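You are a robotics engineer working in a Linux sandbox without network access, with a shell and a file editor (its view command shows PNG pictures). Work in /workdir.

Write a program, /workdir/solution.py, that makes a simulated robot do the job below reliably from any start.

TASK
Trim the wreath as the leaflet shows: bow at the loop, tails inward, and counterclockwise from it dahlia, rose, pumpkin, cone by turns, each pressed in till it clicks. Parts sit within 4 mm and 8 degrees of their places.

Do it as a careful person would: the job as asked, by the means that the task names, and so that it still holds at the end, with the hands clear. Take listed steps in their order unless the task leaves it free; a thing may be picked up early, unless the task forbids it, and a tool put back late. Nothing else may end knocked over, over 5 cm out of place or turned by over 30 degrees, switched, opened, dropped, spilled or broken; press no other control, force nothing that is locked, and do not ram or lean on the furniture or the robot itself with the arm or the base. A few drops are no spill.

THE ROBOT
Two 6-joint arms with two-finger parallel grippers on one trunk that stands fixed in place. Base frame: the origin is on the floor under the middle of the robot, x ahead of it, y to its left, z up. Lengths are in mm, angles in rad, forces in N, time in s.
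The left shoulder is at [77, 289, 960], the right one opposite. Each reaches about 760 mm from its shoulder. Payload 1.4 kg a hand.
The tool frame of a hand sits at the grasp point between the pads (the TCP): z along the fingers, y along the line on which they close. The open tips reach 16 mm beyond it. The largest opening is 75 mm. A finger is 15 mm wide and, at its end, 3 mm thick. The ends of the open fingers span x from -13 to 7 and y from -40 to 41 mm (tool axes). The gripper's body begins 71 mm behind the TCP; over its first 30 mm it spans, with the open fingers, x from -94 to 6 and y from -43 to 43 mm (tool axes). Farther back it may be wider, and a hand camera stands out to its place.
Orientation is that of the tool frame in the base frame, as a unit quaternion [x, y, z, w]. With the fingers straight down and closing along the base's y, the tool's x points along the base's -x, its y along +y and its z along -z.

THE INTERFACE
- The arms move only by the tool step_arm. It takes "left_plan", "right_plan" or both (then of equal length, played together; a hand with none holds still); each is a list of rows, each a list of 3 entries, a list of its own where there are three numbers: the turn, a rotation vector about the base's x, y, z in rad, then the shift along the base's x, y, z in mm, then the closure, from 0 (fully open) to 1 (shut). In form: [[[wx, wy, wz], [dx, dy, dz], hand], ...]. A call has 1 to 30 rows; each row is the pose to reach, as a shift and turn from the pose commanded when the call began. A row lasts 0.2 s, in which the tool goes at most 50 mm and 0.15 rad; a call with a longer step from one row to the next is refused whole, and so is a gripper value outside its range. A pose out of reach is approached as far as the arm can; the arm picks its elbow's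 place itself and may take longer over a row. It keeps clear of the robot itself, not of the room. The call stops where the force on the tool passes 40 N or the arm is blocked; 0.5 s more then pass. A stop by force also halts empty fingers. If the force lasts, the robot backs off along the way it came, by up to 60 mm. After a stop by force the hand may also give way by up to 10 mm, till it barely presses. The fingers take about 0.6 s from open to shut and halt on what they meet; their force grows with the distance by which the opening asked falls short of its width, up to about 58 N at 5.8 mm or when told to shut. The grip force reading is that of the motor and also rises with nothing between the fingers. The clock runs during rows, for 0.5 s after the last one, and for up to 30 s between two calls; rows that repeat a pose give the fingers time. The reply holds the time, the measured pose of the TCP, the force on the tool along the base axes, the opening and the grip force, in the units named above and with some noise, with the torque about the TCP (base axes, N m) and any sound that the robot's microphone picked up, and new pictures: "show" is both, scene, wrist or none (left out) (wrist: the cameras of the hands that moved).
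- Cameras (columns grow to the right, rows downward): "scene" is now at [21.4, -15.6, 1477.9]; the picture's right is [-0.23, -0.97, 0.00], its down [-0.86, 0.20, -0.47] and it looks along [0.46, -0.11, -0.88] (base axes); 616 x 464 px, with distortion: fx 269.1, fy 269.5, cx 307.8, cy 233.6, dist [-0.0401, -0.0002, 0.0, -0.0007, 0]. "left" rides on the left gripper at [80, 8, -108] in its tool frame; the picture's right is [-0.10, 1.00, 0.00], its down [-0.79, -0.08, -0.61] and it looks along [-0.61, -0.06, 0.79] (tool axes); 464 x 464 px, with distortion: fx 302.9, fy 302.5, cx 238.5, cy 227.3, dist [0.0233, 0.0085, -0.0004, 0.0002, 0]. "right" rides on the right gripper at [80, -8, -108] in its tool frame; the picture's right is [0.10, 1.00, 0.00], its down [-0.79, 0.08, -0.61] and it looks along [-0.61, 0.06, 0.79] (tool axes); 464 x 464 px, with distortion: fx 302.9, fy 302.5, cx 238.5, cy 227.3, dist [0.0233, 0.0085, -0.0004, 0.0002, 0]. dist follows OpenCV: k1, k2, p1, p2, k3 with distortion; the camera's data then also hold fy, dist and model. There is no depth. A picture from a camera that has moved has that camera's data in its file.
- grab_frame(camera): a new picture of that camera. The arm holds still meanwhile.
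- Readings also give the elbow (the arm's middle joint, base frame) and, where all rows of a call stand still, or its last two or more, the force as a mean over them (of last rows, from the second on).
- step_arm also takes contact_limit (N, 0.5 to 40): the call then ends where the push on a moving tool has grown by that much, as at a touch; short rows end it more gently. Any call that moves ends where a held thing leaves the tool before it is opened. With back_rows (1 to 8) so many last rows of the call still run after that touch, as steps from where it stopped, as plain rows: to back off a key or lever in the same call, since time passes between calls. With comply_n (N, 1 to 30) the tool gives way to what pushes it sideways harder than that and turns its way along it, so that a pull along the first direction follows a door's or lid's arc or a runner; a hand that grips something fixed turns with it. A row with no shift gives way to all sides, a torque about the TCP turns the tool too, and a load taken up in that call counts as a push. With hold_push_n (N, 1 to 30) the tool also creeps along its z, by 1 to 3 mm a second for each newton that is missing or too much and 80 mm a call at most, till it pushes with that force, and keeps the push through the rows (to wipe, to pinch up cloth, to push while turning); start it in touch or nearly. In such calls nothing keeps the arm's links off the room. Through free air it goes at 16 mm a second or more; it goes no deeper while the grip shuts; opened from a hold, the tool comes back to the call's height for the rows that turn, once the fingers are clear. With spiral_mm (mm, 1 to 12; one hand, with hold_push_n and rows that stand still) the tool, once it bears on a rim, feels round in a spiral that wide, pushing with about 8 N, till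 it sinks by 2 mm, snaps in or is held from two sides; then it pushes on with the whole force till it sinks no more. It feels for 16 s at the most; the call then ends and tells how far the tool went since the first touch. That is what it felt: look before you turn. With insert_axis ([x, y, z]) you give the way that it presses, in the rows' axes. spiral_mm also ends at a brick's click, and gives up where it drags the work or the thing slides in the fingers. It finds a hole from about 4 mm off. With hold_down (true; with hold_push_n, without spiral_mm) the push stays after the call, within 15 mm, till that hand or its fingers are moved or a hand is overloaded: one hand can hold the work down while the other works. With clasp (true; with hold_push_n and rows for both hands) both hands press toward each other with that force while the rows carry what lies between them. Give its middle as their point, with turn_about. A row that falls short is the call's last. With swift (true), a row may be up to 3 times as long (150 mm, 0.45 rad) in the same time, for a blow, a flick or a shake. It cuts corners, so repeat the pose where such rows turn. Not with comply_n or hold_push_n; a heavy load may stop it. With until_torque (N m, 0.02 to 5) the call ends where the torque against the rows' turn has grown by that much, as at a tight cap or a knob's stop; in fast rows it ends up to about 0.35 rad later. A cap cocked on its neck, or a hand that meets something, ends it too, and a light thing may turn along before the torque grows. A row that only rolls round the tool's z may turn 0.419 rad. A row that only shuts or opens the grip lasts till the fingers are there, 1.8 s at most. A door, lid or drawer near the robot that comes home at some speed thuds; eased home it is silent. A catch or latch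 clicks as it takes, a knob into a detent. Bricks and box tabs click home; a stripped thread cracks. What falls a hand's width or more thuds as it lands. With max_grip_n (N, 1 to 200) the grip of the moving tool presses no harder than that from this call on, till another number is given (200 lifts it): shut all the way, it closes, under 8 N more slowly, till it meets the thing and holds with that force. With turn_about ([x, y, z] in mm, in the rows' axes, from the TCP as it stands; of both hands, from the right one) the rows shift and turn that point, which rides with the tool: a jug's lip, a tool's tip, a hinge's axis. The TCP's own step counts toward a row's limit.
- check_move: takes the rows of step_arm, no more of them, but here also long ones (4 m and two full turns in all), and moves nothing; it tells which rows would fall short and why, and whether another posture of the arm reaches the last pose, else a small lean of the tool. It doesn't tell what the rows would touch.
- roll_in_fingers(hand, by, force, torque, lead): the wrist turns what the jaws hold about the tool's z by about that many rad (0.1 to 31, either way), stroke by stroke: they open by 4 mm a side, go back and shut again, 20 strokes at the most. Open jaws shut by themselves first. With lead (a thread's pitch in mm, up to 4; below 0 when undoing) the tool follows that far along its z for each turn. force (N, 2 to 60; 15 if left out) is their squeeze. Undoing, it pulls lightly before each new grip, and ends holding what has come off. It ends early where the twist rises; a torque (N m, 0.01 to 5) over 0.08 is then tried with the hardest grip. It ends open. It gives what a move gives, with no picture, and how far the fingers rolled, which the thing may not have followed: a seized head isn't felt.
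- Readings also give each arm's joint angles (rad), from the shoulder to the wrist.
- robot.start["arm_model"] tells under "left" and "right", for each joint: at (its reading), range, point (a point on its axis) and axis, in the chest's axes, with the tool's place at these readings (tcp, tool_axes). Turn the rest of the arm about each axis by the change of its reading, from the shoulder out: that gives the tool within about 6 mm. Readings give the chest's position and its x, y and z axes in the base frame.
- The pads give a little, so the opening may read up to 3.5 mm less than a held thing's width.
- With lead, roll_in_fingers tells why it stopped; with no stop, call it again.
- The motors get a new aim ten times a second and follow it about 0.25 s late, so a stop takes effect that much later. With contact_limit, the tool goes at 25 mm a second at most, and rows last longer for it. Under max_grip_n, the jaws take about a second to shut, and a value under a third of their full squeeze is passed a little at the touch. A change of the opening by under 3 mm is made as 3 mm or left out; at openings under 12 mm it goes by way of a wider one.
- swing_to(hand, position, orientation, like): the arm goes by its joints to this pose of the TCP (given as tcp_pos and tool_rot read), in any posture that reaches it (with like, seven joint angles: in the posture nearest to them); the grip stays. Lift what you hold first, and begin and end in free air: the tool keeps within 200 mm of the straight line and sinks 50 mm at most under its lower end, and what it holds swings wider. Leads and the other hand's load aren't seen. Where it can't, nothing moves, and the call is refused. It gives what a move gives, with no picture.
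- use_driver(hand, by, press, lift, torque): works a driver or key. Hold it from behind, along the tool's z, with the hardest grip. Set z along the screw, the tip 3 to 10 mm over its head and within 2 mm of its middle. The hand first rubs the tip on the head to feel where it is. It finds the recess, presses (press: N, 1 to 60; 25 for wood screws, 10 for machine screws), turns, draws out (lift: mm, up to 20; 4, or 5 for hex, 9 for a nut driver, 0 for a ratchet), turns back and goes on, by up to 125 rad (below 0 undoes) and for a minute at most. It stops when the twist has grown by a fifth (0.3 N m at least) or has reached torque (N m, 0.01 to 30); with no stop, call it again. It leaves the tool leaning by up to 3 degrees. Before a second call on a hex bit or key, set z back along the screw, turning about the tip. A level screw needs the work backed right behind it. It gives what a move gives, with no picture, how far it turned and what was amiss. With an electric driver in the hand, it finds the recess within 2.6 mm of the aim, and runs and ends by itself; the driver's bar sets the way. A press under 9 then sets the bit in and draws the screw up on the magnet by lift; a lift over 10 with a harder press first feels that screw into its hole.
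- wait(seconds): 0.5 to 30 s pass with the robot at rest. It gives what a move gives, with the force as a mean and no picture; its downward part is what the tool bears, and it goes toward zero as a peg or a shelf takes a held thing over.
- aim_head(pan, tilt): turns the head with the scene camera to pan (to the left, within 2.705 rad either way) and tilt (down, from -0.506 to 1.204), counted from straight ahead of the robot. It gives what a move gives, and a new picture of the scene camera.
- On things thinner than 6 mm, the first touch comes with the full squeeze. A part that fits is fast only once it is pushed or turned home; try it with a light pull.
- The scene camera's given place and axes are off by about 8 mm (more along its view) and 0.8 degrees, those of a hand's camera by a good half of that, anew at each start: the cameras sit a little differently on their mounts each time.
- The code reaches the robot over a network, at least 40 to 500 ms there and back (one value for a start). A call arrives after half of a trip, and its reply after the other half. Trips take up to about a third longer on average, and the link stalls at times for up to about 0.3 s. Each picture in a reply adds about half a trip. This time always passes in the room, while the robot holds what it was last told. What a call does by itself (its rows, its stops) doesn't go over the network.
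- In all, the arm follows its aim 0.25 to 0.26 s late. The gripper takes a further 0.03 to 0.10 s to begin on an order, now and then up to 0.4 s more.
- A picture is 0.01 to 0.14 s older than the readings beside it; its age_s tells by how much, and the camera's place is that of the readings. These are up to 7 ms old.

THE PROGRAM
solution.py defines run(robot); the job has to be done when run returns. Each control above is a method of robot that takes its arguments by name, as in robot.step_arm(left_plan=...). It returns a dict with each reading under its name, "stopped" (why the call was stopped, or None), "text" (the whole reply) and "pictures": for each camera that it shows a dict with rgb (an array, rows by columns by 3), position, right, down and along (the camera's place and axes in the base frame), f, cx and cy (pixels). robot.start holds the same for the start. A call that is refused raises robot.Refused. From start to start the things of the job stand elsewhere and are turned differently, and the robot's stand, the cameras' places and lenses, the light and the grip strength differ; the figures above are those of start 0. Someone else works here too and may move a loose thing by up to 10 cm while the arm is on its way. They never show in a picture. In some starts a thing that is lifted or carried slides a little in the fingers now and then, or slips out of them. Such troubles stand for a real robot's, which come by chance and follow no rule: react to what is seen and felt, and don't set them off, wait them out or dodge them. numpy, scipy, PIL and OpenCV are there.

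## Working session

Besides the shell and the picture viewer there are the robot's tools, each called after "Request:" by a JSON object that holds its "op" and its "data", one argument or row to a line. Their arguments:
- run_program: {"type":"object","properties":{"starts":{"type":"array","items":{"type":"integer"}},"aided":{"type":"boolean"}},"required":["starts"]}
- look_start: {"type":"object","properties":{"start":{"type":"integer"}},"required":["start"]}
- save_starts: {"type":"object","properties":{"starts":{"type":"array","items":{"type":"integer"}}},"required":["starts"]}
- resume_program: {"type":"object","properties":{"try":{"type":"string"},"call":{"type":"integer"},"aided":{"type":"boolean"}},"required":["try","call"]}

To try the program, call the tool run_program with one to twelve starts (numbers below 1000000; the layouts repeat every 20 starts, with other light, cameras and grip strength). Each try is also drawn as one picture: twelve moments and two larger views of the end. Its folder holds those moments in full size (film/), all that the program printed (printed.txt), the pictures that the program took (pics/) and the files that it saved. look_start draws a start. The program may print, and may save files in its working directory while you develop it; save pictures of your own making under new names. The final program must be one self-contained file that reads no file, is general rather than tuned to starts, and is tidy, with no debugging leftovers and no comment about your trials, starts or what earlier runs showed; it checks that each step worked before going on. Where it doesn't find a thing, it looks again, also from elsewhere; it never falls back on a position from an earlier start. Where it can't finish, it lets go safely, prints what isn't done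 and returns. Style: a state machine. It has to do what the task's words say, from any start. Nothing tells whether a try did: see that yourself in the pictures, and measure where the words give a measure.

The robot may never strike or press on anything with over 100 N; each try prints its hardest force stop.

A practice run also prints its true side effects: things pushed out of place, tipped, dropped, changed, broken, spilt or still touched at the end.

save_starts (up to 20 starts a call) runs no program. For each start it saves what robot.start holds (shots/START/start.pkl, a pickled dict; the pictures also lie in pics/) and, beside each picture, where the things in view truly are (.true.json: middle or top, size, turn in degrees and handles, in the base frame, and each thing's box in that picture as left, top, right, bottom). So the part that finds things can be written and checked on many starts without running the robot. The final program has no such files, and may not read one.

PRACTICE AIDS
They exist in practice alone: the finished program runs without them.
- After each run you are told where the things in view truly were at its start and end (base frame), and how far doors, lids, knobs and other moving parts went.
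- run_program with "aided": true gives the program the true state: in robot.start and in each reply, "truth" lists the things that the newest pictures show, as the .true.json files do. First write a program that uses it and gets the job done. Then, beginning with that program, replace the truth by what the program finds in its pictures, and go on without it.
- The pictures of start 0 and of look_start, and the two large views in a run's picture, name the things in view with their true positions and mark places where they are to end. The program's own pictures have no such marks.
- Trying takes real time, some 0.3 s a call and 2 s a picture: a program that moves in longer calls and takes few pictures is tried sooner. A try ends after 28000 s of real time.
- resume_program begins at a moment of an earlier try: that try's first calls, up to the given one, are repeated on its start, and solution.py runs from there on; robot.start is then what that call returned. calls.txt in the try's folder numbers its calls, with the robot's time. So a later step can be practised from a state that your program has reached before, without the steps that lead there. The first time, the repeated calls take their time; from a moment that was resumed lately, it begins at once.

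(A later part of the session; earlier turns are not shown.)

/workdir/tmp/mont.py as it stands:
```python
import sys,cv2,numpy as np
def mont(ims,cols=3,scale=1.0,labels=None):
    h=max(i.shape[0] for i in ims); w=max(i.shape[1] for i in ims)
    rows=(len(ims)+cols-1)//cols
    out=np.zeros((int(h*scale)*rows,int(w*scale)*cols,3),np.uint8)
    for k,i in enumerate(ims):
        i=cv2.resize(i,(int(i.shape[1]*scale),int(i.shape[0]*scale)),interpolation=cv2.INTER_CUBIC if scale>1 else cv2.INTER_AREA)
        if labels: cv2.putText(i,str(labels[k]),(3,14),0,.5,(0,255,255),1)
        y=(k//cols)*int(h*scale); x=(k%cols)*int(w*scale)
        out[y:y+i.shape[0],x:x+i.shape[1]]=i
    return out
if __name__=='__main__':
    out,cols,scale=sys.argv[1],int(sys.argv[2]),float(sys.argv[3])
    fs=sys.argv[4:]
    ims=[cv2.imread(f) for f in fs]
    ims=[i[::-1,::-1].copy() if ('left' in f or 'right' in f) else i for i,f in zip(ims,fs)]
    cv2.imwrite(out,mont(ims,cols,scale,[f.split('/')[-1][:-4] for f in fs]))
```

```bash
cd /workdir; cat src/e_boards.py src/f_room.py
```

```text
# ---------------------------------------------------------------- ring, racks and calibration

RING_INNER, RING_OUTER = 94.0, 166.0
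HOLE_ANGLES = rad(np.r_[0.0, np.linspace(31.0, 329.0, 16)])
HOLE_RADII = np.r_[130.0, [142.0, 118.0] * 8]
RING_HOLES = np.c_[HOLE_RADII * np.cos(HOLE_ANGLES), HOLE_RADII * np.sin(HOLE_ANGLES)]
RACK_HOLES = np.array(list(itertools.product([-120.0, -40.0, 40.0, 120.0], [-40.0, 40.0])))
RACK_HALF = np.array([147.0, 67.0])


@dataclass
class Board:
    """A flat wooden thing with a known pattern of holes; where is its x, y and yaw."""
    pattern: np.ndarray
    where: np.ndarray

    def pose(self, where=None):
        where = self.where if where is None else where
        return Pose(np.r_[where[:2], BOARD_Z], axis_turn(2, where[2]))

    def holes(self, where=None):
        return self.pose(where).place(np.c_[self.pattern, np.zeros(len(self.pattern))])


def find_holes(rgb):
    """Pixels of small dark spots that have plain wood all round them."""
    image = blur(rgb.astype(np.float32), 0.7)
    red = image[..., 0]
    dark = red < 0.6 * cv2.morphologyEx(red, cv2.MORPH_CLOSE, disc(15))
    count, labels, stats, _ = cv2.connectedComponentsWithStats(dark.astype(np.uint8))
    found = []
    for label in range(1, count):
        x, y, w, h, area = stats[label]
        if area < 4 or max(w, h) > 36 or min(x, y) < 4 or x + w > rgb.shape[1] - 4 or y + h > rgb.shape[0] - 4:
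            continue
        window = np.s_[y - 4:y + h + 4, x - 4:x + w + 4]
        spot = (labels[window] == label).astype(np.uint8)
        r, g, b = image[window][cv2.dilate(spot, disc(4)) > cv2.dilate(spot, disc(2))].T
        level = np.median(r)
        wooden = np.mean((r > 1.25 * b) & (r > 1.06 * g) & (r < 1.8 * g))
        if wooden < 0.9 or np.percentile(r, 8) < 0.78 * level or red[window][spot > 0].min() > 0.55 * level:
            continue
        weight = np.clip((0.9 - red[window] / level) / 0.4, 0, 1) * cv2.dilate(spot, disc(1))
        rows, columns = np.mgrid[window]
        found.append(np.array([(weight * columns).sum(), (weight * rows).sum()]) / weight.sum())
    return np.array(found).reshape(-1, 2)


def pair_up(spots, expected, slopes):
    """Pairs spots with expected pixels that may be off together, by slopes @ unit noise.

    Returns the evidence over the best rival pairing, the spots' and the pixels' indices.
    """
    count = len(expected)
    flat = slopes.reshape(2 * count, -1)
    start = flat @ flat.T + np.diag(0.35 ** 2 + 0.03 ** 2 * (flat ** 2).sum(1))

    def evidence(mean, cover):
        blocks = cover.reshape(count, 2, count, 2)[np.arange(count), :, np.arange(count)] + 1e-6 * np.eye(2)
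        miss = spots[:, None] - mean.reshape(-1, 2)
        square = np.einsum("sni,nij,snj->sn", miss, np.linalg.inv(blocks), miss)
        return np.where(square < 16, 10.0 - 0.5 * np.log(np.linalg.det(blocks)) - square / 2, -np.inf)

    found = {frozenset(): 0.0}
    for seed in map(tuple, np.argwhere(evidence(expected, start) > -6)):
        if any(seed in pairs for pairs in found):
            continue
        mean, cover, pairs, total = expected.ravel(), start, [], 0.0
        gains, pair = evidence(mean, cover), seed
        while not pairs or gains[pair] > 0:
            total += gains[pair]
            pairs.append(pair)
            rows = slice(2 * pair[1], 2 * pair[1] + 2)
            gain = cover[:, rows] @ np.linalg.inv(cover[rows, rows])
            mean, cover = mean + gain @ (spots[pair[0]] - mean[rows]), cover - gain @ cover[rows]
            gains = evidence(mean, cover)
            gains[[spot for spot, _ in pairs]] = gains[:, [hole for _, hole in pairs]] = -np.inf
            pair = np.unravel_index(gains.argmax(), gains.shape)
        found[frozenset(pairs)] = total
    best = max(found, key=found.get)
    rival = max(total for pairs, total in found.items() if not pairs & best)
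    return (found[best] - rival, *np.array(sorted(best), int).reshape(-1, 2).T)


class Calibration:
    """Fits the errors of both arms and the boards' places to the holes and fingertips seen."""
    WOBBLE = rad([0.06, 0.06, 0.06, 0.09, 0.12, 0.09])
    BOARD_SPREAD = [9.0, 9.0, rad(1.5)]

    def __init__(self, models, boards):
        self.models = models
        self.boards = boards
        size = len(ArmModel.PRIOR)
        self.slots = {hand: np.arange(size) + size * i for i, hand in enumerate(HANDS)}
        self.board_slots = 2 * size + np.arange(3 * len(boards))
        self.mean = self._state()
        self.prior = self.doubt = np.diag(np.r_[ArmModel.SPREAD, ArmModel.SPREAD, self.BOARD_SPREAD * len(boards)] ** 2)
        self.sightings = []

    def _state(self):
        return np.concatenate([self.models[hand].errors for hand in HANDS] + [board.where for board in self.boards])

    def holes(self, nudge=0.0):
        places = (self._state()[self.board_slots] + nudge).reshape(-1, 3)
        return np.concatenate([board.holes(where) for board, where in zip(self.boards, places)])

    def _expect(self, view, fingertips=False):
        """Pixels of all holes (or the fingertips), and their slopes by the state and by this pose's wobble."""
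        model = self.models[view.camera]
        steps = model.SPREAD * 1e-3
        errors = model.errors + np.vstack([np.zeros(len(steps)), np.diag(steps)])
        cameras = model.mount(errors) if fingertips else model.tool(view.q, errors) @ model.mount(errors)
        seen = view.pixels(cameras.local(FINGERTIPS if fingertips else self.holes()))
        slopes = np.zeros(seen.shape[1:] + self.mean.shape)
        slopes[..., self.slots[view.camera]] = np.moveaxis(seen[1:] - seen[0], 0, -1) / steps
        if not fingertips:
            for slot, nudge in zip(self.board_slots, 1e-4 * np.eye(len(self.board_slots))):
                slopes[..., slot] = (view.pixels(cameras[0].local(self.holes(nudge))) - seen[0]) / 1e-4
        return seen[0], slopes, slopes[..., self.slots[view.camera][:6]] * self.WOBBLE

    def match(self, view):
        """The indices of the holes that a hand's picture surely shows, and their pixels."""
        spots = find_holes(view.rgb)
        expected, slopes, wobble = self._expect(view)
        near = np.flatnonzero(view.inside(expected, -60))
        if len(spots) and len(near):
            spread = np.concatenate([slopes @ np.linalg.cholesky(self.doubt), 1.5 * wobble], -1)
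            evidence, mine, theirs = pair_up(spots, expected[near], 1.3 * spread[near])
            if evidence > 12:
                return near[theirs], spots[mine]
        return np.zeros(0, int), np.zeros((0, 2))

    def add(self, view):
        """Takes in a hand's picture and gives it the best pose; tells which holes it showed."""
        indices, pixels = self.match(view)
        if len(indices):
            self.sightings.append((view, indices, pixels, False))
            self.solve()
        model, q = self.models[view.camera], view.q
        view.tool = model.tool(q)
        if len(indices):
            expected, _, wobble = self._expect(view)
            wobble = 2.0 * wobble[indices].reshape(-1, 6)
            miss = (pixels - expected[indices]).ravel()
            q = q + 2.0 * self.WOBBLE * np.linalg.solve(wobble.T @ wobble + 0.3 ** 2 * np.eye(6), wobble.T @ miss)
        view.pose = model.tool(q) @ model.mount()
        return indices

    def add_fingertips(self, views):
        pixels = find_fingertips(views, self.models[views[0].camera].mount())
        if pixels is not None:
            self.sightings.append((views[0], [0, 1], pixels, True))
            self.solve()
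        return pixels is not None

    def solve(self):
        for step in range(2):
            normal = np.linalg.inv(self.prior)
            pull = normal @ (self.mean - self._state())
            for view, indices, pixels, fingertips in self.sightings:
                expected, slopes, wobble = (a[indices].reshape(2 * len(indices), -1) for a in self._expect(view, fingertips))
                noise = (0.7 if fingertips else 0.3) ** 2 * np.eye(len(wobble)) + wobble @ wobble.T
                white = np.linalg.inv(np.linalg.cholesky(noise))
                miss, slopes = white @ (pixels.ravel() - expected[:, 0]), white @ slopes
                trust = 1 / (1 + (miss / 4) ** 2) if step else np.ones(len(miss))
                normal += slopes.T @ (slopes * trust[:, None])
                pull += slopes.T @ (miss * trust)
            self.doubt = np.linalg.inv(normal)
            state = self._state() + self.doubt @ pull
            for hand in HANDS:
                self.models[hand].errors = state[self.slots[hand]]
            for board, where in zip(self.boards, state[self.board_slots].reshape(-1, 3)):
                board.where = where

    def digest(self):
        """Folds the pictures so far into the prior; the boards may creep a little from here on."""
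        self.doubt[self.board_slots, self.board_slots] += np.array([0.4, 0.4, rad(0.15)] * len(self.boards)) ** 2
        self.mean, self.prior, self.sightings = self._state(), self.doubt, []

    def relocate(self, board, where):
        """A board has been moved and is now about there."""
        self.digest()
        slots = self.board_slots.reshape(-1, 3)[[other is board for other in self.boards]][0]
        self.doubt[slots, slots] += np.square(self.BOARD_SPREAD)
        board.where = self.mean[slots] = where


FINGERTIPS = np.array([[4.7, -38.7, 16.0], [4.7, 38.7, 16.0]])


def find_fingertips(views, mount):
    """Pixels of the open fingers' ends, from pictures in which only the background changes."""
    image = blur(np.max([view.rgb.max(2) for view in views], 0).astype(np.float32), 0.6)
    found = []
    for tip in FINGERTIPS:
        near, root = views[0].pixels(mount.local([tip, tip + [0.0, 3.0 * np.sign(tip[1]), -20.0]]))
        along = unit(near - root)
        steps = np.arange(-28.0, 28.0, 0.25)
        grid = near + steps[:, None, None] * along + steps[None, :, None] * [along[1], -along[0]]
        patch = sample(image, grid)
        dark = (patch < np.percentile(patch, [3, 50]).mean()).astype(np.uint8)
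        _, labels = cv2.connectedComponents(dark)
        finger = labels == np.bincount(labels[0][dark[0] > 0], minlength=1).argmax()
        end = np.flatnonzero(finger.any(1)).max()
        if not dark[0].any() or end > len(steps) - 8:
            return None
        found.append(grid[max(end - 8, 0):end + 1][finger[max(end - 8, 0):end + 1]].mean(0))
    span, expected = np.diff(found, axis=0)[0], np.diff(views[0].pixels(mount.local(FINGERTIPS)), axis=0)[0]
    return np.array(found) if norm(span - expected) < 0.09 * norm(expected) else None
# ---------------------------------------------------------------- the table, from the head's picture

CELL = 2.0
GRID_X, GRID_Y = np.arange(120.0, 1000.0, CELL), np.arange(-760.0, 760.0, CELL)
GRID = np.stack(np.meshgrid(GRID_X, GRID_Y, indexing="ij"), -1)
BLOCK_HALF = np.array([28.0, 28.0, 13.0])
LEAFLET_WIDTH, LEAFLET_RISE = 420.0, np.array([148.0, 0.0, 265.0])


def lift(xy, z):
    xy = np.asarray(xy, float)
    return np.concatenate([xy, np.full(xy.shape[:-1] + (1,), z)], -1)


def from_above(view, image, z):
    return sample(image, view.project(lift(GRID, z)))


def at_grid(plan, xy):
    return sample(plan, (xy[..., ::-1] - [GRID_Y[0], GRID_X[0]]) / CELL)


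def peak(plan):
    index = np.unravel_index(plan.argmax(), plan.shape)
    return GRID[index], plan[index]


def box_distance(local, half):
    beyond = np.abs(local) - half
    return norm(np.maximum(beyond, 0)) + np.minimum(beyond.max(-1), 0)


def in_plan(where, xy):
    """Points of the table's plane in the axes of a thing at (x, y, yaw)."""
    return (xy - where[:2]) @ axis_turn(2, where[2])[:2, :2]


def stencil_fit(plan, outline, size):
    """For every cell, how well a shape there is filled and has an empty border."""
    steps = np.arange(-size, size + 1, CELL)
    distance = outline(np.stack(np.meshgrid(steps, steps, indexing="ij"), -1))
    body, border = distance < -3, (distance > 5) & (distance < 17)
    return cv2.filter2D(plan.astype(np.float32), -1, body / body.sum() - border / border.sum(),
                        borderType=cv2.BORDER_CONSTANT)


def ring_distance(xy):
    return np.abs(norm(xy) - (RING_INNER + RING_OUTER) / 2) - (RING_OUTER - RING_INNER) / 2


def fit_dots(dots, pattern, centre, yaws):
    """The place near a centre at which a pattern of holes covers most dark dots."""
    shifts = centre + np.array(list(itertools.product(np.arange(-12.0, 12.1, 1.5), repeat=2)))
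    turned = pattern @ np.swapaxes(axis_turn(2, yaws)[:, :2, :2], 1, 2)
    scores = at_grid(dots, shifts[:, None, None] + turned).mean(-1)
    shift, yaw = np.unravel_index(scores.argmax(), scores.shape)
    return Board(pattern, np.r_[shifts[shift], yaws[yaw]])


def find_leaflet(view, ring):
    """The middle of the leaflet's foot and its yaw, from the four edges of the slanted sheet."""
    light = np.log(blur(view.rgb.astype(np.float32).mean(2), 0.7) + 5)
    along, across = np.linspace(0.03, 0.97, 16)[:, None], np.array([0.0, LEAFLET_WIDTH, 0.0])
    edges = [((along - 0.5) * across, -unit(LEAFLET_RISE)), ((along - 0.5) * across + LEAFLET_RISE, unit(LEAFLET_RISE)),
             (along * LEAFLET_RISE + across / 2, unit(across)), (along * LEAFLET_RISE - across / 2, -unit(across))]
    feet = ring.where[:2] + np.array(list(itertools.product(np.arange(170.0, 380, 5), np.arange(-220.0, 220, 5))))
    best = (-np.inf, None)
    for yaw in rad(np.arange(-22.0, 22.1, 2)):
        sheets = Pose(lift(feet, TABLE_Z), axis_turn(2, yaw))
        steps = [sample(light, view.project(sheets.place(points - 5 * out)))
                 - sample(light, view.project(sheets.place(points + 5 * out))) for points, out in edges]
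        scores = np.clip(np.concatenate(steps, 1), -0.2, 0.2).mean(1)
        if scores.max() > best[0]:
            best = (scores.max(), np.r_[feet[scores.argmax()], yaw])
    return best[1]


def strongest_step(profile, places, allowed):
    change = np.convolve(profile, np.r_[np.ones(6), -np.ones(6)], "same")
    return places[np.where(allowed, change, -np.inf).argmax()]


@dataclass
class Room:
    """The fixed things; block and leaflet are (x, y, yaw), wall is a y and front an x."""
    ring: Board
    racks: list
    block: np.ndarray
    leaflet: np.ndarray
    wall: float
    front: float

    @property
    def left(self):
        """How far to the left the job's things may lie."""
        return max([rack.where[1] for rack in self.racks] + [self.ring.where[1] + 260]) + 215


def find_room(view):
    """Finds the ring, the racks and the table's bounds; None if no ring is in the picture."""
    top = from_above(view, view.rgb, BOARD_Z).astype(np.float32) + 1
    middle = (np.abs(GRID[..., 0] - 560) < 240) & (np.abs(GRID[..., 1]) < 400)
    plain = top.max(2) < 1.3 * top.min(2)
    top /= np.median(top[middle & plain], 0) if (middle & plain).any() else top.mean()
    red, green, blue = np.moveaxis(top, 2, 0)
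    centre, fit = peak(stencil_fit(blue < 0.8 * np.maximum(red, green), ring_distance, 186))
    if fit < 0.6:
        return None
    dots = np.clip(1 - red / cv2.morphologyEx(red, cv2.MORPH_CLOSE, disc(4)), 0, 0.5)
    wood = (blue < 0.75 * red) & (green > 0.66 * red) & (green < 0.92 * red) & (red > 0.55)
    dots = blur(dots * (blur(wood.astype(np.float32), 2.0) > 0.45), 0.8)
    ring = fit_dots(dots, RING_HOLES, centre, rad(np.arange(-180.0, 180)))
    wood &= norm(GRID - ring.where[:2]) > RING_OUTER + 8
    racks = []
    for side in HANDS.values():
        fits = stencil_fit(wood, lambda xy: box_distance(xy, RACK_HALF), 166)
        centre, fit = peak(fits * (np.abs(side * (GRID[..., 1] - ring.where[1]) - 300) < 140))
        if fit > 0.45:
            racks.append(fit_dots(dots, RACK_HOLES, centre, rad(np.arange(-8.0, 8.1))))
            wood &= box_distance(in_plan(racks[-1].where, GRID), RACK_HALF) > 14
    right = min([rack.where[1] - RACK_HALF[1] for rack in racks] + [ring.where[1] - RING_OUTER])
    low = np.log(from_above(view, view.rgb, TABLE_Z).astype(np.float32) + 1)
    beside = low[np.abs(GRID_X - ring.where[0] - 100) < 220]
    warmth = np.percentile(beside[..., 0] - beside[..., 2], 20, 0)
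    wall = strongest_step(warmth, GRID_Y, np.abs(GRID_Y - right + 190) < 110)
    before = low[:, np.abs(GRID_Y - ring.where[1]) < 330]
    front = strongest_step(np.median(before[..., 2], 1), GRID_X,
                           (GRID_X > GRID_X[8]) & (GRID_X < ring.where[0] - RING_OUTER - 5))
    wood &= (GRID[..., 0] > front + 15) & (GRID[..., 1] > wall) & (GRID[..., 1] < right)
    block, _ = peak(stencil_fit(wood, lambda xy: box_distance(xy, BLOCK_HALF[:2]), 46))
    return Room(ring, racks, np.r_[block, 0.0], find_leaflet(view, ring), wall, front)
```

```bash
cd /workdir; cat src/g_parts.py src/h_space.py src/i_pilot.py
```

```text
# ---------------------------------------------------------------- the parts

PEG_LENGTH = 14.0


@dataclass
class Piece:
    """A convex piece of a part; rough tells how far the true edge strays from it."""
    colour: str
    rough: float
    corners: np.ndarray


def turned(colour, rough, *outline):
    """A round piece whose outline lists heights with their radii."""
    spokes = axis_turn(2, np.linspace(0, 2 * np.pi, 24, endpoint=False))[..., 0]
    return Piece(colour, rough, np.concatenate([radius * spokes + height * UP for height, radius in outline]))


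def ribbons(corners):
    return [Piece("red", 0.7, np.array(corners, float) * [1, side, 1]) for side in (1, -1)]


PEG = turned("green", 0.15, (0, 0.8), (0.9, 2.1), (3, 3), (PEG_LENGTH, 3))
COLLAR = turned("green", 0.3, (PEG_LENGTH, 7.5), (21, 7.5))
SEPALS = turned("green", 3.0, (21, 9), (27, 6))


class Kind:
    """A sort of part, with the origin at the peg's tip and z up the stem.

    The waist is the height at which the head is gripped, the width what the fingers then read.
    """
    CELL = 1.5

    def __init__(self, name, waist, width, head, leaves=()):
        self.name, self.waist, self.width, self.head = name, waist, width, head
        self.colour = head[0].colour
        self.round = len(head) == 1
        self.pieces = [PEG, COLLAR, *leaves, *head]
        self.corners = np.concatenate([piece.corners for piece in self.pieces])
        self.low = self.corners.min(0) - 30
        steps = [np.arange(low, high + 30, self.CELL) for low, high in zip(self.low, self.corners.max(0))]
        cells = np.stack(np.meshgrid(*steps, indexing="ij"), -1)
        solid = np.zeros(cells.shape[:3], bool)
        for piece in self.pieces:
            near = ((cells > piece.corners.min(0) - 1) & (cells < piece.corners.max(0) + 1)).all(-1)
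            planes = np.unique(ConvexHull(piece.corners).equations.round(4), axis=0)
            solid[near] |= (cells[near] @ planes[:, :3].T + planes[:, 3]).max(1) < 0.4
        outside, inside = ndimage.distance_transform_edt(~solid), ndimage.distance_transform_edt(solid)
        self.distances = (self.CELL * np.where(solid, 0.5 - inside, outside - 0.5)).astype(np.float32)

    def distance(self, local):
        index = np.moveaxis((local - self.low) / self.CELL, -1, 0)
        return ndimage.map_coordinates(self.distances, index, order=1, cval=99.0)

    def spheres(self):
        """Centres and radii of spheres that fill the part."""
        spheres = [(0, 0, 3, 4), (0, 0, 10, 4), (0, 0, 17, 9)]
        for piece in self.head:
            middle = (piece.corners.min(0) + piece.corners.max(0)) / 2
            spheres.append((*middle, norm(piece.corners - middle).max()))
        return np.array(spheres)[:, :3], np.array(spheres)[:, 3]


DAHLIA = Kind("dahlia", 30.0, 46.0, [turned("red", 2.5, (25, 8), (27, 20), (32, 21), (38, 15), (42, 6))], [SEPALS])
ROSE = Kind("rose", 37.0, 38.0, [turned("pale", 3.0, (26, 7), (28, 12), (32, 17), (39, 20), (44, 15), (47, 8))], [SEPALS])
PUMPKIN = Kind("pumpkin", 35.0, 41.0, [turned("orange", 0.8, (20, 9), (21.5, 14), (24, 18), (29, 21), (35, 22), (41, 20.5),
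                                              (46, 16.5), (49, 10))])
CONE = Kind("cone", 42.0, 41.0, [turned("brown", 2.0, (21, 9), (27, 16), (36, 19.5), (48, 19), (58, 15), (66, 9), (70, 3))])
KNOT = Piece("red", 0.5, np.array([(x, y, z) for inset, heights in ((0, (24, 39)), (3, (21, 42))) for z in heights
                                   for a, b in ((11 - inset, 6 - inset), (8 - inset, 9 - inset))
                                   for x in (a, -a) for y in (b, -b)], float))
LOOPS = ribbons([(x + s * w, y, z) for x, y, w, low, high in ((0, 8, 7, 29, 35), (1, 30, 17, 23, 40), (2, 38, 19, 24, 39),
                                                              (2, 42, 19, 29, 34)) for s in (1, -1) for z in (low, high)])
TAILS = ribbons([(x, y, z + s) for x, y, z in ((-9, 0, 27), (-7, 8, 27), (-42, 23, 24), (-47, 9, 24)) for s in (0, 1)])
BOW = Kind("bow", 33.0, 22.0, [KNOT, *LOOPS, *TAILS])
KINDS = [DAHLIA, ROSE, PUMPKIN, CONE, BOW]


@dataclass(eq=False)
class Part:
    """A part and its pose, on the table or in a hand's frame."""
    kind: Kind
    pose: Pose

    @property
    def middle(self):
        return self.pose.place(self.kind.waist * UP)

    @property
    def axis(self):
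        return self.pose.rot[:, 2]

    def distance(self, points):
        return self.kind.distance((points - self.pose.pos) @ self.pose.rot)

    def on(self, pose):
        """The same part, given in the frame around this pose."""
        return Part(self.kind, pose @ self.pose)

    def nudged(self, step):
        """Turned about its middle by step[:3] and shifted by step[3:]."""
        rot = turn(step[:3]) @ self.pose.rot
        return Part(self.kind, Pose(self.middle + step[3:] - self.kind.waist * rot[:, 2], rot))
# ---------------------------------------------------------------- free space

CLUTTER_Z = 822.0
PLATE_MIDDLE, PLATE_HALF = np.array([50.0, 0.0, 870.0]), np.array([114.0, 412.0, 24.0])
FINGER_SECTIONS = np.array([[16, -6, 6, 2.5], [0, -20, 7, 6], [-20, -38, 8, 11], [-40, -57, 9, 20],
                            [-50, -88, 10, 24], [-66, -92, 11, 24]], float)


def finger_spheres():
    spheres = []
    for z in (14.5, 10.5, 6, 1, -5, -12, -20, -30, -42, -57):
        low, high, thick = (np.interp(-z, -FINGER_SECTIONS[:, 0], column) for column in FINGER_SECTIONS.T[1:])
        count = 2 + int((high - low - thick) / max(6.0, 1.1 * thick))
        spheres += [(x, thick / 2, z, thick / 2) for x in np.linspace(low + thick / 2, high - thick / 2, count)]
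    return np.array(spheres)


FINGER = finger_spheres()
PALM = np.array([(x, y, -75, 16) for x in (-80, -56, -32, -8) for y in (-28, 0, 28)]
                + [(-44, 0, z, 33) for z in (-100, -125, -150)]
                + [(-85, 0, -97, 20), (88, 0, -118, 25), (55, 0, -117, 14), (30, 0, -117, 14), (5, 0, -117, 14)], float)


def hand_spheres(opening, load=None):
    """Centres and radii of spheres that fill a hand and what it holds, in the tool's frame."""
    finger = FINGER + [0.0, opening / 2, 0.0, 0.0]
    spheres = np.vstack([finger, finger * [1, -1, 1, 1], PALM])
    if load is not None:
        centres, radii = load.kind.spheres()
        spheres = np.vstack([spheres, np.c_[load.pose.place(centres), radii]])
    return spheres[:, :3], spheres[:, 3]


def link_spheres(hand, q):
    """Centres and radii of spheres that fill the arm behind the hand."""
    shoulder, elbow, wrist, flange = np.moveaxis(forward(hand, q)[1], -2, 0)
    across = np.cross(UP, wrist - arm_base(hand))
    motor = flange + 62.0 * unit(np.cross(flange - wrist, across))
    centres = [flange, motor, wrist, elbow, (shoulder + elbow) / 2] + [wrist + s * (elbow - wrist) for s in (.25, .5, .75)]
    return np.stack(centres, -2), np.array([45.0, 42.0, 64.0, 66.0, 50.0, 52.0, 52.0, 52.0])


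def arm_spheres(model, q, opening, load=None):
    centres, radii = hand_spheres(opening, load)
    links, link_radii = link_spheres(model.hand, q)
    return np.concatenate([model.tool(q).place(centres), links], -2), np.r_[radii, link_radii]


def sphere_gaps(centres, radii, others, other_radii):
    """The smallest gap between two sets of spheres."""
    square = ((centres ** 2).sum(-1)[..., :, None] + (others ** 2).sum(-1)[..., None, :]
              - 2 * centres @ np.swapaxes(others, -1, -2))
    return (np.sqrt(np.maximum(square, 0)) - radii[:, None] - other_radii).min((-1, -2))


def own_arm_gap(hand, q, centres, radii):
    """Between the palm, as part of an arm's spheres, and the foot and upper link of that arm."""
    palm = slice(2 * len(FINGER), 2 * len(FINGER) + len(PALM))
    shoulder, elbow = np.moveaxis(forward(hand, q)[1], -2, 0)[:2]
    links = np.stack([shoulder - 60 * UP, shoulder, shoulder + (elbow - shoulder) / 3], -2)
    return sphere_gaps(centres[..., palm, :], radii[palm], links, np.array([72.0, 72.0, 60.0]))


def room_distance(room, points):
    """To the wall, the leaflet, the robot's own plate and whatever stands on the next table."""
    x, y = np.moveaxis(in_plan(room.leaflet, points[..., :2]), -1, 0)
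    rise, z = unit(LEAFLET_RISE), points[..., 2] - TABLE_Z
    leaflet = np.maximum.reduce([z * rise[0] - x * rise[2], np.abs(y) - LEAFLET_WIDTH / 2, z - LEAFLET_RISE[2]]) - 12
    neighbour = np.maximum(room.left - points[..., 1], z - 170)
    return np.minimum.reduce([points[..., 1] - room.wall, leaflet, neighbour,
                              box_distance(points - PLATE_MIDDLE, PLATE_HALF)])


def table_distance(room, parts, points):
    """To the table and the things on it."""
    xy, z = points[..., :2], points[..., 2]
    near = [np.maximum(z - TABLE_Z, room.front - 15 - xy[..., 0]),
            np.maximum(ring_distance(xy - room.ring.where[:2]), z - BOARD_Z),
            np.maximum(box_distance(in_plan(room.block, xy), BLOCK_HALF[:2]), z - TABLE_Z - 2 * BLOCK_HALF[2])]
    near += [np.maximum(box_distance(in_plan(rack.where, xy), RACK_HALF), z - BOARD_Z) for rack in room.racks]
    distance = np.minimum.reduce(near)
    low = np.flatnonzero(z.ravel() < CLUTTER_Z + 40)
    for part in parts:
        close = low[np.abs(xy.reshape(-1, 2)[low] - part.middle[:2]).max(1) < 80]
        if len(close):
            distance.flat[close] = np.minimum(distance.flat[close], part.distance(points.reshape(-1, 3)[close]))
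    return distance
# ---------------------------------------------------------------- finding ways and viewpoints

REST = np.array([0.0, -0.25, 1.65, 0.2, np.pi / 2, 0.0])


def grid_of(*axes):
    return [values.ravel() for values in np.meshgrid(*axes, indexing="ij")]


def in_open_view(local):
    """Whether points in a hand camera's axes fall into the picture and clear of the open hand."""
    x, y = np.moveaxis(local[..., :2] / np.maximum(local[..., 2:], 1e-3), -1, 0)
    return (np.abs(x) < 0.68) & (y > -0.68) & ((y < -0.16) | ((np.abs(x) < 0.18) & (y < 0.3)))


class Pilot:
    """Moves the arms through the free air above the things on the table."""

    def __init__(self, body):
        self.body = body
        self.room = None
        self.loads = dict.fromkeys(HANDS)

    def spheres(self, hand, q=None, opening=None):
        return arm_spheres(self.body.models[hand], self.body.q(hand) if q is None else q,
                           self.body.width(hand) if opening is None else opening, self.loads[hand])

    def air(self, hand, q, opening=None, mind_other=True):
        """The room that an arm has at these joint angles."""
        centres, radii = self.spheres(hand, q, opening)
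        distance = np.minimum(centres[..., 2] - CLUTTER_Z, room_distance(self.room, centres))
        room = np.minimum((distance - radii).min(-1), own_arm_gap(hand, q, centres, radii))
        if mind_other:
            room = np.minimum(room, sphere_gaps(centres, radii, *self.spheres(OTHER[hand])))
        return room

    def _free(self, hand, start, goal, margin):
        """Whether the straight way in joint space keeps the margin, or at least what its ends have."""
        shares = np.linspace(0, 1, 3 + int(np.abs(goal - start).max() / 0.045))[:, None]
        room = self.air(hand, start + shares * (goal - start))
        along = np.abs(goal - start).max() * shares[:, 0]
        needed = np.minimum.reduce([room[0] - 2 + 40 * along, room[-1] - 2 + 40 * along[::-1], np.full(len(room), margin)])
        return (room >= needed).all()

    def way(self, hand, goal, margin=12.0):
        """Joint angles to pass on a free way to the goal, or None."""
        start = self.body.q(hand)
        if self._free(hand, start, goal, margin):
            return [goal]
        random = np.random.default_rng(0)
        share = random.uniform(size=(500, 1))
        spread = random.uniform(0.1, 0.6, (500, 1)) * random.normal(size=(500, 6))
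        stops = np.vstack([start + share * (goal - start) + spread, REST])
        stops = stops[(joint_room(stops) > 0) & (self.air(hand, stops) > margin)]
        stops = stops[np.argsort(norm(stops - start) + norm(stops - goal))]
        stops = np.vstack([stops[:50], stops[50::8], REST])
        near, far = [], []
        for stop in stops:
            reached, leads = self._free(hand, start, stop, margin), self._free(hand, stop, goal, margin)
            if reached and leads:
                return [stop, goal]
            near += [stop] * int(reached)
            far += [stop] * int(leads)
        for first, second in itertools.product(near[:8] + near[-2:], far[:8] + far[-2:]):
            if self._free(hand, first, second, margin):
                return [first, second, goal]
        return None

    def travel(self, hand, goal, pace=1.0):
        """Goes to these joint angles; tells whether it got there."""
        for attempt in range(2):
            way = self.way(hand, goal)
            if way is None or self.body.follow(hand, way, pace=pace, rest=1):
                return False
            if np.abs(self.body.q(hand) - goal).max() < 0.045:
                return True
        return False

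    def rest(self, hand):
        if np.abs(self.body.q(hand) - REST).max() < 0.06:
            return True
        return self.travel(hand, REST) if self.room else not self.body.follow(hand, [REST])

    def viewpoints(self, hand, target, distances, margin=12.0, mind_other=True):
        """Joint angles and camera poses from which the open hand's camera sees a point."""
        model = self.body.models[hand]
        swing, lean, roll, distance, drop = grid_of(rad(np.arange(-90, 91, 18)), rad(np.arange(-20, 81, 10)),
                                                    rad(np.arange(-90, 91, 30)), distances, [0.42, 0.2])
        rot = leaning(outward(hand, target) + swing, lean, roll)
        mount = model.mount()
        sight = unit(np.c_[0 * drop, -drop, 1 + 0 * drop]) * distance[:, None]
        tools = Pose(target - apply(rot, mount.place(sight)), rot)
        q = model.joints(tools)
        good = np.flatnonzero((joint_room(q) > 0.03) & (tools.pos[:, 2] > CLUTTER_Z))
        good = good[self.air(hand, q[good], mind_other=mind_other) > margin]
        return q[good], tools[good] @ mount
```

```bash
cd /workdir; cat src/j_sight.py; cat dev/S.py dev/X.py dev/exp1.py dev/build.py
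```

```text
# ---------------------------------------------------------------- seeing parts

def soft(value, width):
    return np.clip(0.5 + value / width, 0, 1)


def crinkle(light, plain, sigma):
    """How much the brightness varies on a small scale, among the plain pixels alone."""
    def mean(image, width):
        return blur(image * plain, width) / (blur(plain, width) + 1e-3)
    return mean(np.abs(mean(light, sigma / 3) - mean(light, sigma)), sigma)


def colour_maps(image):
    """How surely each pixel has each of the parts' colours; one half where the dark hands may hide it."""
    red, green, blue = np.moveaxis(blur(image, 0.7), 2, 0)
    total = red + green + blue + 0.06
    hue = (green - blue) / np.maximum(red - blue, 0.02)
    strength = (red - blue) / (red + 0.02)
    chroma = (np.maximum.reduce([red, green, blue]) - np.minimum.reduce([red, green, blue])) / total
    warm = np.minimum(soft(hue - 0.16, 0.1), soft(0.6 - hue, 0.1))
    grey = np.minimum(soft(0.07 - chroma, 0.04), soft(green - 0.3, 0.1))
    petals = crinkle(np.log(image.mean(2) + 0.02), cv2.erode(np.float32(grey > 0.5), disc(1)), 3.0)
    maps = {"green": soft((green - np.maximum(red, blue)) / total - 0.025, 0.04),
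            "red": soft((red - green - 3 * np.maximum(green - blue, 0)) / total - 0.07, 0.08),
            "orange": np.minimum.reduce([warm, soft(strength - 0.54, 0.12), soft(red - 0.4, 0.1)]),
            "brown": np.minimum.reduce([warm, soft(strength - 0.2, 0.12), soft(0.44 - red, 0.16)]),
            "pale": grey * (0.2 + 0.8 * soft(petals - 0.024, 0.02))}
    for name in ("brown", "pale"):
        maps[name] = cv2.morphologyEx(maps[name], cv2.MORPH_CLOSE, disc(2))
    hidden = 0.5 * np.minimum(soft(0.06 - chroma, 0.03), soft(0.36 - green, 0.12))
    return {name: np.maximum(sure, hidden).astype(np.float32) for name, sure in maps.items()}


def hand_mask(view, tool, opening):
    """Where a hand at this pose covers the picture."""
    finger = np.array([(x, opening / 2 + y, z) for z, low, high, thick in FINGER_SECTIONS
                       for x in (low, high) for y in (0, thick)])
    palm = np.array(list(itertools.product([-94.0, 8.0], [-43.0, 43.0], [-88.0, -60.0])))
    mask = np.zeros(view.rgb.shape[:2], np.uint8)
    for corners in (finger, finger * [1, -1, 1], palm):
        cv2.fillConvexPoly(mask, cv2.convexHull(view.project(tool.place(corners)).astype(np.int32)), 1)
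    return cv2.dilate(mask, disc(3)) > 0


class Sight:
    """A view's colours, with the camera's pose in the frame in which a part is sought and how far off that may be."""

    def __init__(self, view, white, hands=(), frame=None, doubt=0.5):
        self.view, self.doubt = view, doubt
        self.camera = view.pose if frame is None else frame.inverse() @ view.pose
        self.image = view.rgb.astype(np.float32) / np.float32(white)
        self.maps = colour_maps(self.image)
        for tool, opening in hands:
            covered = hand_mask(view, tool, opening)
            self.maps["brown"][covered] = self.maps["pale"][covered] = 0.5

    def project(self, points):
        return self.view.pixels((points - self.camera.pos) @ self.camera.rot)

    def scale(self, point):
        """Pixels for a millimetre at this point."""
        return self.view.focal[0] / max(norm(point - self.camera.pos), 30.0)


def outline(part, sight):
    """Points on the visible edges of a part's pieces, with their normals in the picture and their pieces."""
    pieces, scale = part.kind.pieces, sight.scale(part.middle)
    corners = [part.pose.place(piece.corners) for piece in pieces]
    corners = [c[cv2.convexHull(sight.project(c).astype(np.float32), returnPoints=False)[:, 0]] for c in corners]
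    hulls = [sight.project(c) for c in corners]
    sides = [unit(np.roll(hull, -1, 0) - hull) @ [[0, -1], [1, 0]] for hull in hulls]
    found = []
    for i, piece in enumerate(pieces):
        loop = np.vstack([corners[i], corners[i][:1]])
        run = np.r_[0, np.cumsum(norm(np.diff(sight.project(loop), axis=0)))]
        marks = np.arange(0, run[-1], scale * (0.8 + piece.rough))
        points = np.stack([np.interp(marks, run, column) for column in loop.T], 1)
        normals = sides[i][np.searchsorted(run, marks, "right") - 1]
        beside = sight.project(points) + 1.2 * scale * normals
        sightline = points[:, None] + unit(sight.camera.pos - points)[:, None] * np.arange(3.0, 60, 3)[:, None]
        shown = part.distance(sightline).min(1) > -1.3
        for j, other in enumerate(pieces):
            if j != i and other.colour == piece.colour:
                shown &= ((beside[:, None] - hulls[j]) * sides[j]).sum(-1).max(1) > 0
        found.append((points[shown], normals[shown], np.full(shown.sum(), i)))
    return [np.concatenate(column) for column in zip(*found)]


def find_edges(part, sight, reach):
    """For a part's outline: how far out each true edge lies (in mm) and how clear it is."""
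    points, normals, index = outline(part, sight)
    offsets, clear = np.zeros(len(points)), np.zeros(len(points))
    for i, piece in enumerate(part.kind.pieces):
        mine = index == i
        if not mine.any():
            continue
        start, outwards = sight.project(points[mine])[:, None], normals[mine][:, None] * sight.scale(part.middle)
        side = int(4 * (2.6 + piece.rough / 2))
        count = int(4 * (reach + 0.5 + 1.5 * piece.rough)) + side
        steps = np.arange(-count, count + 1) / 4
        profiles = sample(sight.maps[piece.colour], start + outwards * steps[:, None], 0.5)
        kernel = np.sin(np.pi * np.arange(-side, side + 1) / side)
        change = np.lib.stride_tricks.sliding_window_view(profiles, len(kernel), 1) @ (-2 * kernel / np.abs(kernel).sum())
        best = (change - 0.15 * np.abs(steps[side:-side] / steps[-side])).argmax(1)
        found = steps[side + best]
        clear[mine] = soft(change[np.arange(len(best)), best] - 0.58, 0.16) * (best > 0) * (best < change.shape[1] - 1)
        if piece.rough < 1:
            colours = sample(sight.image, start + outwards * (found[:, None] + np.linspace(-2.4, 2.4, 17))[..., None])
            inner, outer = colours[:, :3].mean(1, keepdims=True), colours[:, -3:].mean(1, keepdims=True)
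            contrast = ((inner - outer) ** 2).sum(-1)
            shares = np.clip(((colours[:, 3:-3] - outer) * (inner - outer)).sum(-1) / (contrast + 1e-6), 0, 1)
            found = found + (contrast[:, 0] > 0.02) * 0.3 * (shares - 0.5).sum(1)
        offsets[mine] = found
    return points, normals, index, offsets, clear


def likeness(part, sight, floor=-np.inf):
    """The area of a part's picture that has the due colours, less the area that hasn't: of its head and its stem."""
    labels = np.zeros(sight.image.shape[:2], np.uint8)
    pieces = part.kind.pieces
    for piece in pieces if part.pose.local(sight.camera.pos)[2] > 23 else pieces[::-1]:
        corners = np.maximum(part.pose.place(piece.corners), [-np.inf, -np.inf, floor])
        hull = cv2.convexHull(np.int32(8 * sight.project(corners)))
        cv2.fillConvexPoly(labels, hull, 2 if piece.colour == "green" else 1, shift=3)
    return np.array([(2 * sight.maps[colour][labels == label] - 1).sum() for label, colour
                     in ((1, part.kind.colour), (2, "green"))]) / sight.scale(part.middle) ** 2


@dataclass
class Fit:
    """A part fitted to pictures: the covariance of its turn and shift, and how much of its head and stem was seen."""
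    part: Part
    cover: np.ndarray
    head: float
    stem: float

    @property
    def tilt_doubt(self):
        across = self.part.pose.rot[:, :2 if self.part.kind.round else 3]
        return np.sqrt(np.linalg.eigvalsh(across.T @ self.cover[:3, :3] @ across)[-1])

    @property
    def place_doubt(self):
        return np.sqrt(np.linalg.eigvalsh(self.cover[3:, 3:])[-1])


def spread(angle, shift):
    return np.diag(np.r_[np.broadcast_to(angle, 3), np.broadcast_to(shift, 3)] ** 2)


def fit_part(guess, cover, sights, reaches=(5.0, 4.0, 3.0, 2.0, 1.5, 1.0, 1.0)):
    """Moves a part from a guess, which may be off by this covariance, till its edges lie on those in the pictures."""
    size = 6 + 3 * len(sights)
    prior = np.diag(np.r_[np.zeros(6), np.repeat([sight.doubt ** -2 for sight in sights], 3)])
    prior[:6, :6] = np.linalg.inv(cover)
    roughs = np.array([piece.rough for piece in guess.kind.pieces])
    state, part = np.zeros(size), guess
    for reach in reaches:
        normal, pull, seen = prior.copy(), -prior @ state, []
        for n, sight in enumerate(sights):
            own = slice(6 + 3 * n, 9 + 3 * n)
            moved = part.nudged(np.r_[np.zeros(3), state[own]])
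            points, normals, index, offsets, clear = find_edges(moved, sight, reach)
            shifts = sight.project(points[:, None] + np.eye(3)) - sight.project(points)[:, None]
            outwards = (shifts * normals[:, None]).sum(-1) / sight.scale(part.middle)
            slopes = np.zeros((len(points), size))
            slopes[:, :3], slopes[:, 3:6], slopes[:, own] = np.cross(points - moved.middle, outwards), outwards, outwards
            noise = np.hypot(roughs[index], 0.5 / sight.scale(part.middle))
            agree = clear / (1 + (offsets / (1.5 * noise + 0.5 * (reach - 1))) ** 2)
            weight = agree / (2 * noise + 0.5 * (reach - 1)) ** 2
            normal += slopes.T @ (slopes * weight[:, None])
            pull += slopes.T @ (offsets * weight)
            seen.append((agree, index))
        step = np.linalg.solve(normal, pull)
        state, part = state + step, part.nudged(step[:6])
    agree, index = (np.concatenate(column) for column in zip(*seen))
    head = index >= len(roughs) - len(guess.kind.head)
    return Fit(part, np.linalg.inv(normal)[:6, :6], agree[head].sum() / max(head.sum(), 1), agree[index < 2].sum())


def postures(kind):
    """Axes in which a part may lie."""
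    if kind.round:
        share, yaw = np.linspace(1, -1, 260), 2.4 * np.arange(260)
        return axis_turn(2, yaw) @ axis_turn(1, np.arccos(share))
    yaw, pitch, roll = grid_of(rad(np.arange(0, 360, 12)), rad([-26, -8, 8, 30]), rad([-32, -12, 0, 12, 32, 180]))
    return axis_turn(2, yaw) @ axis_turn(1, pitch) @ axis_turn(0, roll)


def probes(kind):
    """Points about a part's middle that are to show its colour (positive weight), not to show it, or to be green."""
    points = np.random.default_rng(1).uniform(kind.corners.min(0) - 12, kind.corners.max(0) + 12, (4000, 3))
    depth = kind.distance(points)
    inside = points[(depth < (-2 if kind.round else 0.5)) & (points[:, 2] > 24)][:36]
    outside = points[(depth > 5) & (depth < 9) & (points[:, 2] > 20)][:24]
    stem = np.outer([2.0, 7.0, 12.0, 17.0, 20.0], UP)
    return [(0, 1.0, inside), (0, -0.6, outside), (1, 0.5 if kind.round else 0.1, stem)]


def seek_part(kind, sights, centre, reach, sockets=None):
    """The best fit of a part whose middle is within a reach of the centre, however it lies, and its likeness.

    With sockets, the holes that it may stand in, it is sought on the table and is upright in case of doubt.
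    """
    cell, rim = 3.0, 21
    count = np.ceil(np.broadcast_to(reach, 3) / cell).astype(int)
    cells = centre + cell * np.stack(np.meshgrid(*[np.arange(-n - rim, n + rim + 1) for n in count], indexing="ij"), -1)
    votes = np.ones((2,) + cells.shape[:3], np.float32)
    for sight in sights:
        head, green = (blur(sight.maps[name], 1.2 * sight.scale(centre)) for name in (kind.colour, "green"))
        both = np.dstack([head, np.maximum(np.minimum(1.4 * green, 1), 0.4 * head)])
        votes = np.minimum(votes, np.moveaxis(sample(both, sight.project(cells), 0.5), -1, 0))
    rots, cells = postures(kind), cells[rim:-rim, rim:-rim, rim:-rim]
    scores = np.zeros((len(rots), *cells.shape[:3]), np.float32)
    for layer, weight, points in probes(kind):
        shifts = rim + np.round((points - kind.waist * UP) @ np.swapaxes(rots, 1, 2) / cell).astype(int).clip(-rim, rim)
        windows = np.lib.stride_tricks.sliding_window_view(votes[layer] * np.float32(weight / len(points)), cells.shape[:3])
        for shift in np.swapaxes(shifts, 0, 1):
            scores += windows[tuple(shift.T)]
    if sockets is not None:
        above = cells[0, 0, :, 2] + ((kind.corners - kind.waist * UP) @ rots[:, 2].T).min(0)[:, None] - TABLE_Z
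        scores -= (0.03 * np.maximum(-3 - above, 0) + 0.004 * np.maximum(above - 7, 0))[:, None, None]
    flat = scores.reshape(len(rots), -1)
    best, places, found = flat.max(1), cells.reshape(-1, 3)[flat.argmax(1)], []

    def consider(guess, cover, floor=-np.inf, favour=1.0):
        fit = fit_part(guess, cover, sights)
        found.append((favour * np.mean([likeness(fit.part, sight, floor) for sight in sights], 0) @ [1.0, 2.0], fit))

    if sockets is not None and kind.round:
        nearest = sockets[norm(sockets - places[0]).argmin()]
        if norm((nearest - places[0])[:2]) < 10:
            consider(Part(kind, Pose(nearest - 12 * UP, rots[0])), spread(0.004, [1.5, 1.5, 0.5]), BOARD_Z, 1.2)
        else:
            consider(Part(kind, Pose(lift(places[0, :2], TABLE_Z), rots[0])), spread(0.004, [6.0, 6.0, 0.7]), favour=1.15)
    for attempt in range(4):
        i = best.argmax()
        consider(Part(kind, Pose(places[i] - kind.waist * rots[i, :, 2], rots[i])), spread(0.25, 6.0))
        alike = angle_between(rots[..., 2], rots[i, :, 2]) < 0.4
        best[alike & (kind.round | (angle_between(rots[..., 0], rots[i, :, 0]) < 0.4))] = -np.inf
    score, fit = max(found, key=lambda pair: pair[0])
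    return fit, score
import sys,glob,pickle,time,os
sys.path.insert(0,'/workdir/tmp')
for _f in sorted(glob.glob('/workdir/src/*.py')): exec(compile(open(_f).read(),_f,'exec'))
np.set_printoptions(precision=2,suppress=True,linewidth=170)
from mont import mont
def read_pose(r,h): return Pose(np.array(r[h+'_tcp_pos'],float),Rotation.from_quat(r[h+'_tool_rot']).as_matrix())
def models_of(start): return {h:ArmModel(h,read_pose(start,h).inverse()@given_pose(start['pictures'][h])) for h in HANDS}
def true_ring(start):
    t=[t for t in start['truth'] if 'ring' in t['name']][0];a=rad(t['yaw']+90)
    return Board(RING_HOLES,np.array([t['centre'][0]-21*np.cos(a),t['centre'][1]-21*np.sin(a),a]))
def log_views(L,models):
    play={h:0. for h in HANDS};prev=L[0][2];out=[]
    for i,(n,k,r) in enumerate(L):
        r={**prev,'pictures':{},**r}
        for h in HANDS:
            dq=inverse(h,read_pose(r,h))[0]-inverse(h,read_pose(prev,h))[0];play[h]=np.clip(play[h]+dq,-ArmModel.BASE_PLAY,ArmModel.BASE_PLAY)
        prev=r
        for c,p in r.get('pictures',{}).items():
            if n=='grab_frame' and c!=k['camera']:continue
            v=View(c,p);v.call=i;v.r=r;v.qs={h:inverse(h,read_pose(r,h))-np.eye(6)[0]*play[h] for h in HANDS}
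            if c in HANDS:
                v.q=inverse(c,v.pose@models[c].given_mount.inverse());v.q[0]-=play[c];v.opening=r[c+'_width']
            out.append(v)
    return out
def repose(v,models):
    if v.camera in HANDS: m=models[v.camera];v.tool=m.tool(v.q);v.pose=v.tool@m.mount()
def up(v): return (v.rgb[::-1,::-1,::-1] if v.camera!='scene' else v.rgb[...,::-1]).copy()
"""dev helpers for experiments"""
import sys;sys.path.insert(0,'/workdir/dev')
from S import *
class Logged:
    def __init__(s,robot):
        s.robot=robot;s.start=robot.start;s.Refused=robot.Refused;s.log=[('start',{},robot.start)];s.f=open('dev.txt','w')
    def say(s,*a):
        print(*a,file=s.f,flush=True)
    def __getattr__(s,name):
        def f(**k):
            r=getattr(s.robot,name)(**k);s.log.append((name,k,r))
            extra=[l for l in r['text'].split('\n') if l and not l.startswith(('left_','right_','chest','head','clock','stops so','right joints','left joints'))]
            h=None if name!='step_arm' else 'left' if 'left_plan' in k else 'right'
            if name!='grab_frame':
                s.say(' #%d'%(len(s.log)-1),name,h,{a:b for a,b in k.items() if 'plan' not in a},*([len(k[h+'_plan']),np.round(k[h+'_plan'][-1][1],1),'->',r[h+'_tcp_pos'],'F',r[h+'_wrist_force'],'w',r[h+'_width'],r[h+'_grasp_force']] if h else []),'t',r.get('clock'),extra)
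            else: s.say(' #%d'%(len(s.log)-1),'look',k)
            return r
        return f
    def save(s): pickle.dump(s.log,open('log.pkl','wb'))
def lookat(b,h,target,dist,lean,roll=0,az=None,px=(0,-.25)):
    R=leaning(outward(h,target) if az is None else az,rad(lean),rad(roll));m=b.models[h].mount()
    return Pose(np.array(target)-R@(m.pos+m.rot@unit([px[0],px[1],1])*dist),R)
def swing(b,h,P,**k):
    q=b.models[h].joints(P)
    if joint_room(q)<-0.03: b.robot.say('UNREACHABLE',h,P.pos,q);return 'unreachable'
    return b.follow(h,[q],**k)
def park(b,h):
    p=np.array([230,300*HANDS[h],1050.]);swing(b,h,Pose(p,leaning(0,rad(20))))
def calibrate(b):
    ring=true_ring(b.robot.start);C=Calibration(b.models,[ring]);c=np.r_[ring.where[:2],758]
    park(b,'left');park(b,'right')
    for h,s in HANDS.items():
        vs=[]
        for lean,roll,daz,dist in ((-5,0,0,330),(10,60,0,260),(-5,-60,0,260),(15,0,.9*s,250),(25,0,-.6*s,250),(20,-30*s,1.3*s,230)):
            if swing(b,h,lookat(b,h,c,dist,lean,roll,outward(h,c)+daz),rest=1): continue
            v=b.look(h);n=C.add(v);vs.append(v);b.robot.say('holes',n)
        px=find_fingertips(vs,b.models[h].given_mount)
        if px is not None: C.fingertips[h]=(vs[0],FINGERTIPS,px);C.solve()
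        park(b,h)
    pickle.dump(({h:(b.models[h].errors,b.models[h].given_mount.pos,b.models[h].given_mount.rot) for h in HANDS},ring.where,b.robot.start['truth']),open('cal.pkl','wb'))
    return ring
def load_cal(b,folder):
    e,w,t=pickle.load(open('/workdir/runs/'+folder+'/cal.pkl','rb'))
    M=b.models if hasattr(b,'models') else b
    for h in HANDS: M[h].errors=e[h][0];M[h].given_mount=Pose(e[h][1],e[h][2])
    return Board(RING_HOLES,w),t
def spread_out(q, count, first):
    """Indices of joint sets that lie far apart."""
    weights = np.array([1.5, 1.5, 1.5, 1.0, 1.2, 0.6])
    chosen = [first]
    while len(chosen) < min(count, len(q)):
        chosen.append(norm((q[:, None] - q[chosen]) * weights).min(1).argmax())
    return chosen
def setup(R):
    b=Body(R);P=Pilot(b)
    P.rest('left');P.rest('right')
    scene=View('scene',b.call('aim_head',pan=0.,tilt=1.0)['pictures']['scene'])
    P.room=room=find_room(scene);R.say(room.ring.where,[r.where for r in room.racks],room.block,room.leaflet,room.wall,room.front)
    C=Calibration(b.models,[room.ring]+room.racks)
    for h in HANDS:
        c=room.ring.pose().pos;vs=[]
        q,cams=P.viewpoints(h,c,[230.,290.,350.],margin=35)
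        seen=in_open_view(cams.local(room.ring.holes())).sum(1)
        steep=unit(cams.pos-c)[:,2]
        ok=(seen>=8)&(steep>.4);q=q[ok];order=spread_out(q,7,(seen+8*steep)[ok].argmax())
        R.say(h,len(q),'candidates')
        todo=[q[i] for i in order[1:]];path=[q[order[0]]]
        while todo: path.append(todo.pop(int(np.argmin([np.abs(t-path[-1]).max() for t in todo]))))
        for rack in room.racks:
            if (rack.where[1]-room.ring.where[1])*HANDS[h]>0:
                for dx in (-90,90):
                    t=rack.pose().place([dx,0,0]);q,cams=P.viewpoints(h,t,[230.,290.],margin=25)
                    sc=in_open_view(cams.local(C.holes())).sum(1)*.3+in_open_view(cams.local(rack.holes())).sum(1)+8*unit(cams.pos-t)[:,2]
                    path.append(q[sc.argmax()])
        for g in path:
            if not P.travel(h,g): R.say('NO WAY');continue
            v=b.look(h);n=C.add(v);vs.append(v);R.say('holes',n,g)
        px=find_fingertips(vs,b.models[h].given_mount)
        if px is not None: C.fingertips[h]=(vs[0],FINGERTIPS,px);C.solve()
        P.rest(h)
    return b,P,C,scene
import glob,sys
def source(skip=()):
    return '\n\n'.join(open(f).read() for f in sorted(glob.glob('/workdir/src/*.py')) if f.split('/')[-1][0] not in skip)
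if __name__=='__main__':
    s=source()
    for extra in sys.argv[1:]: s+='\n\n'+open(extra).read()
    open('/workdir/solution.py','w').write(s)
```

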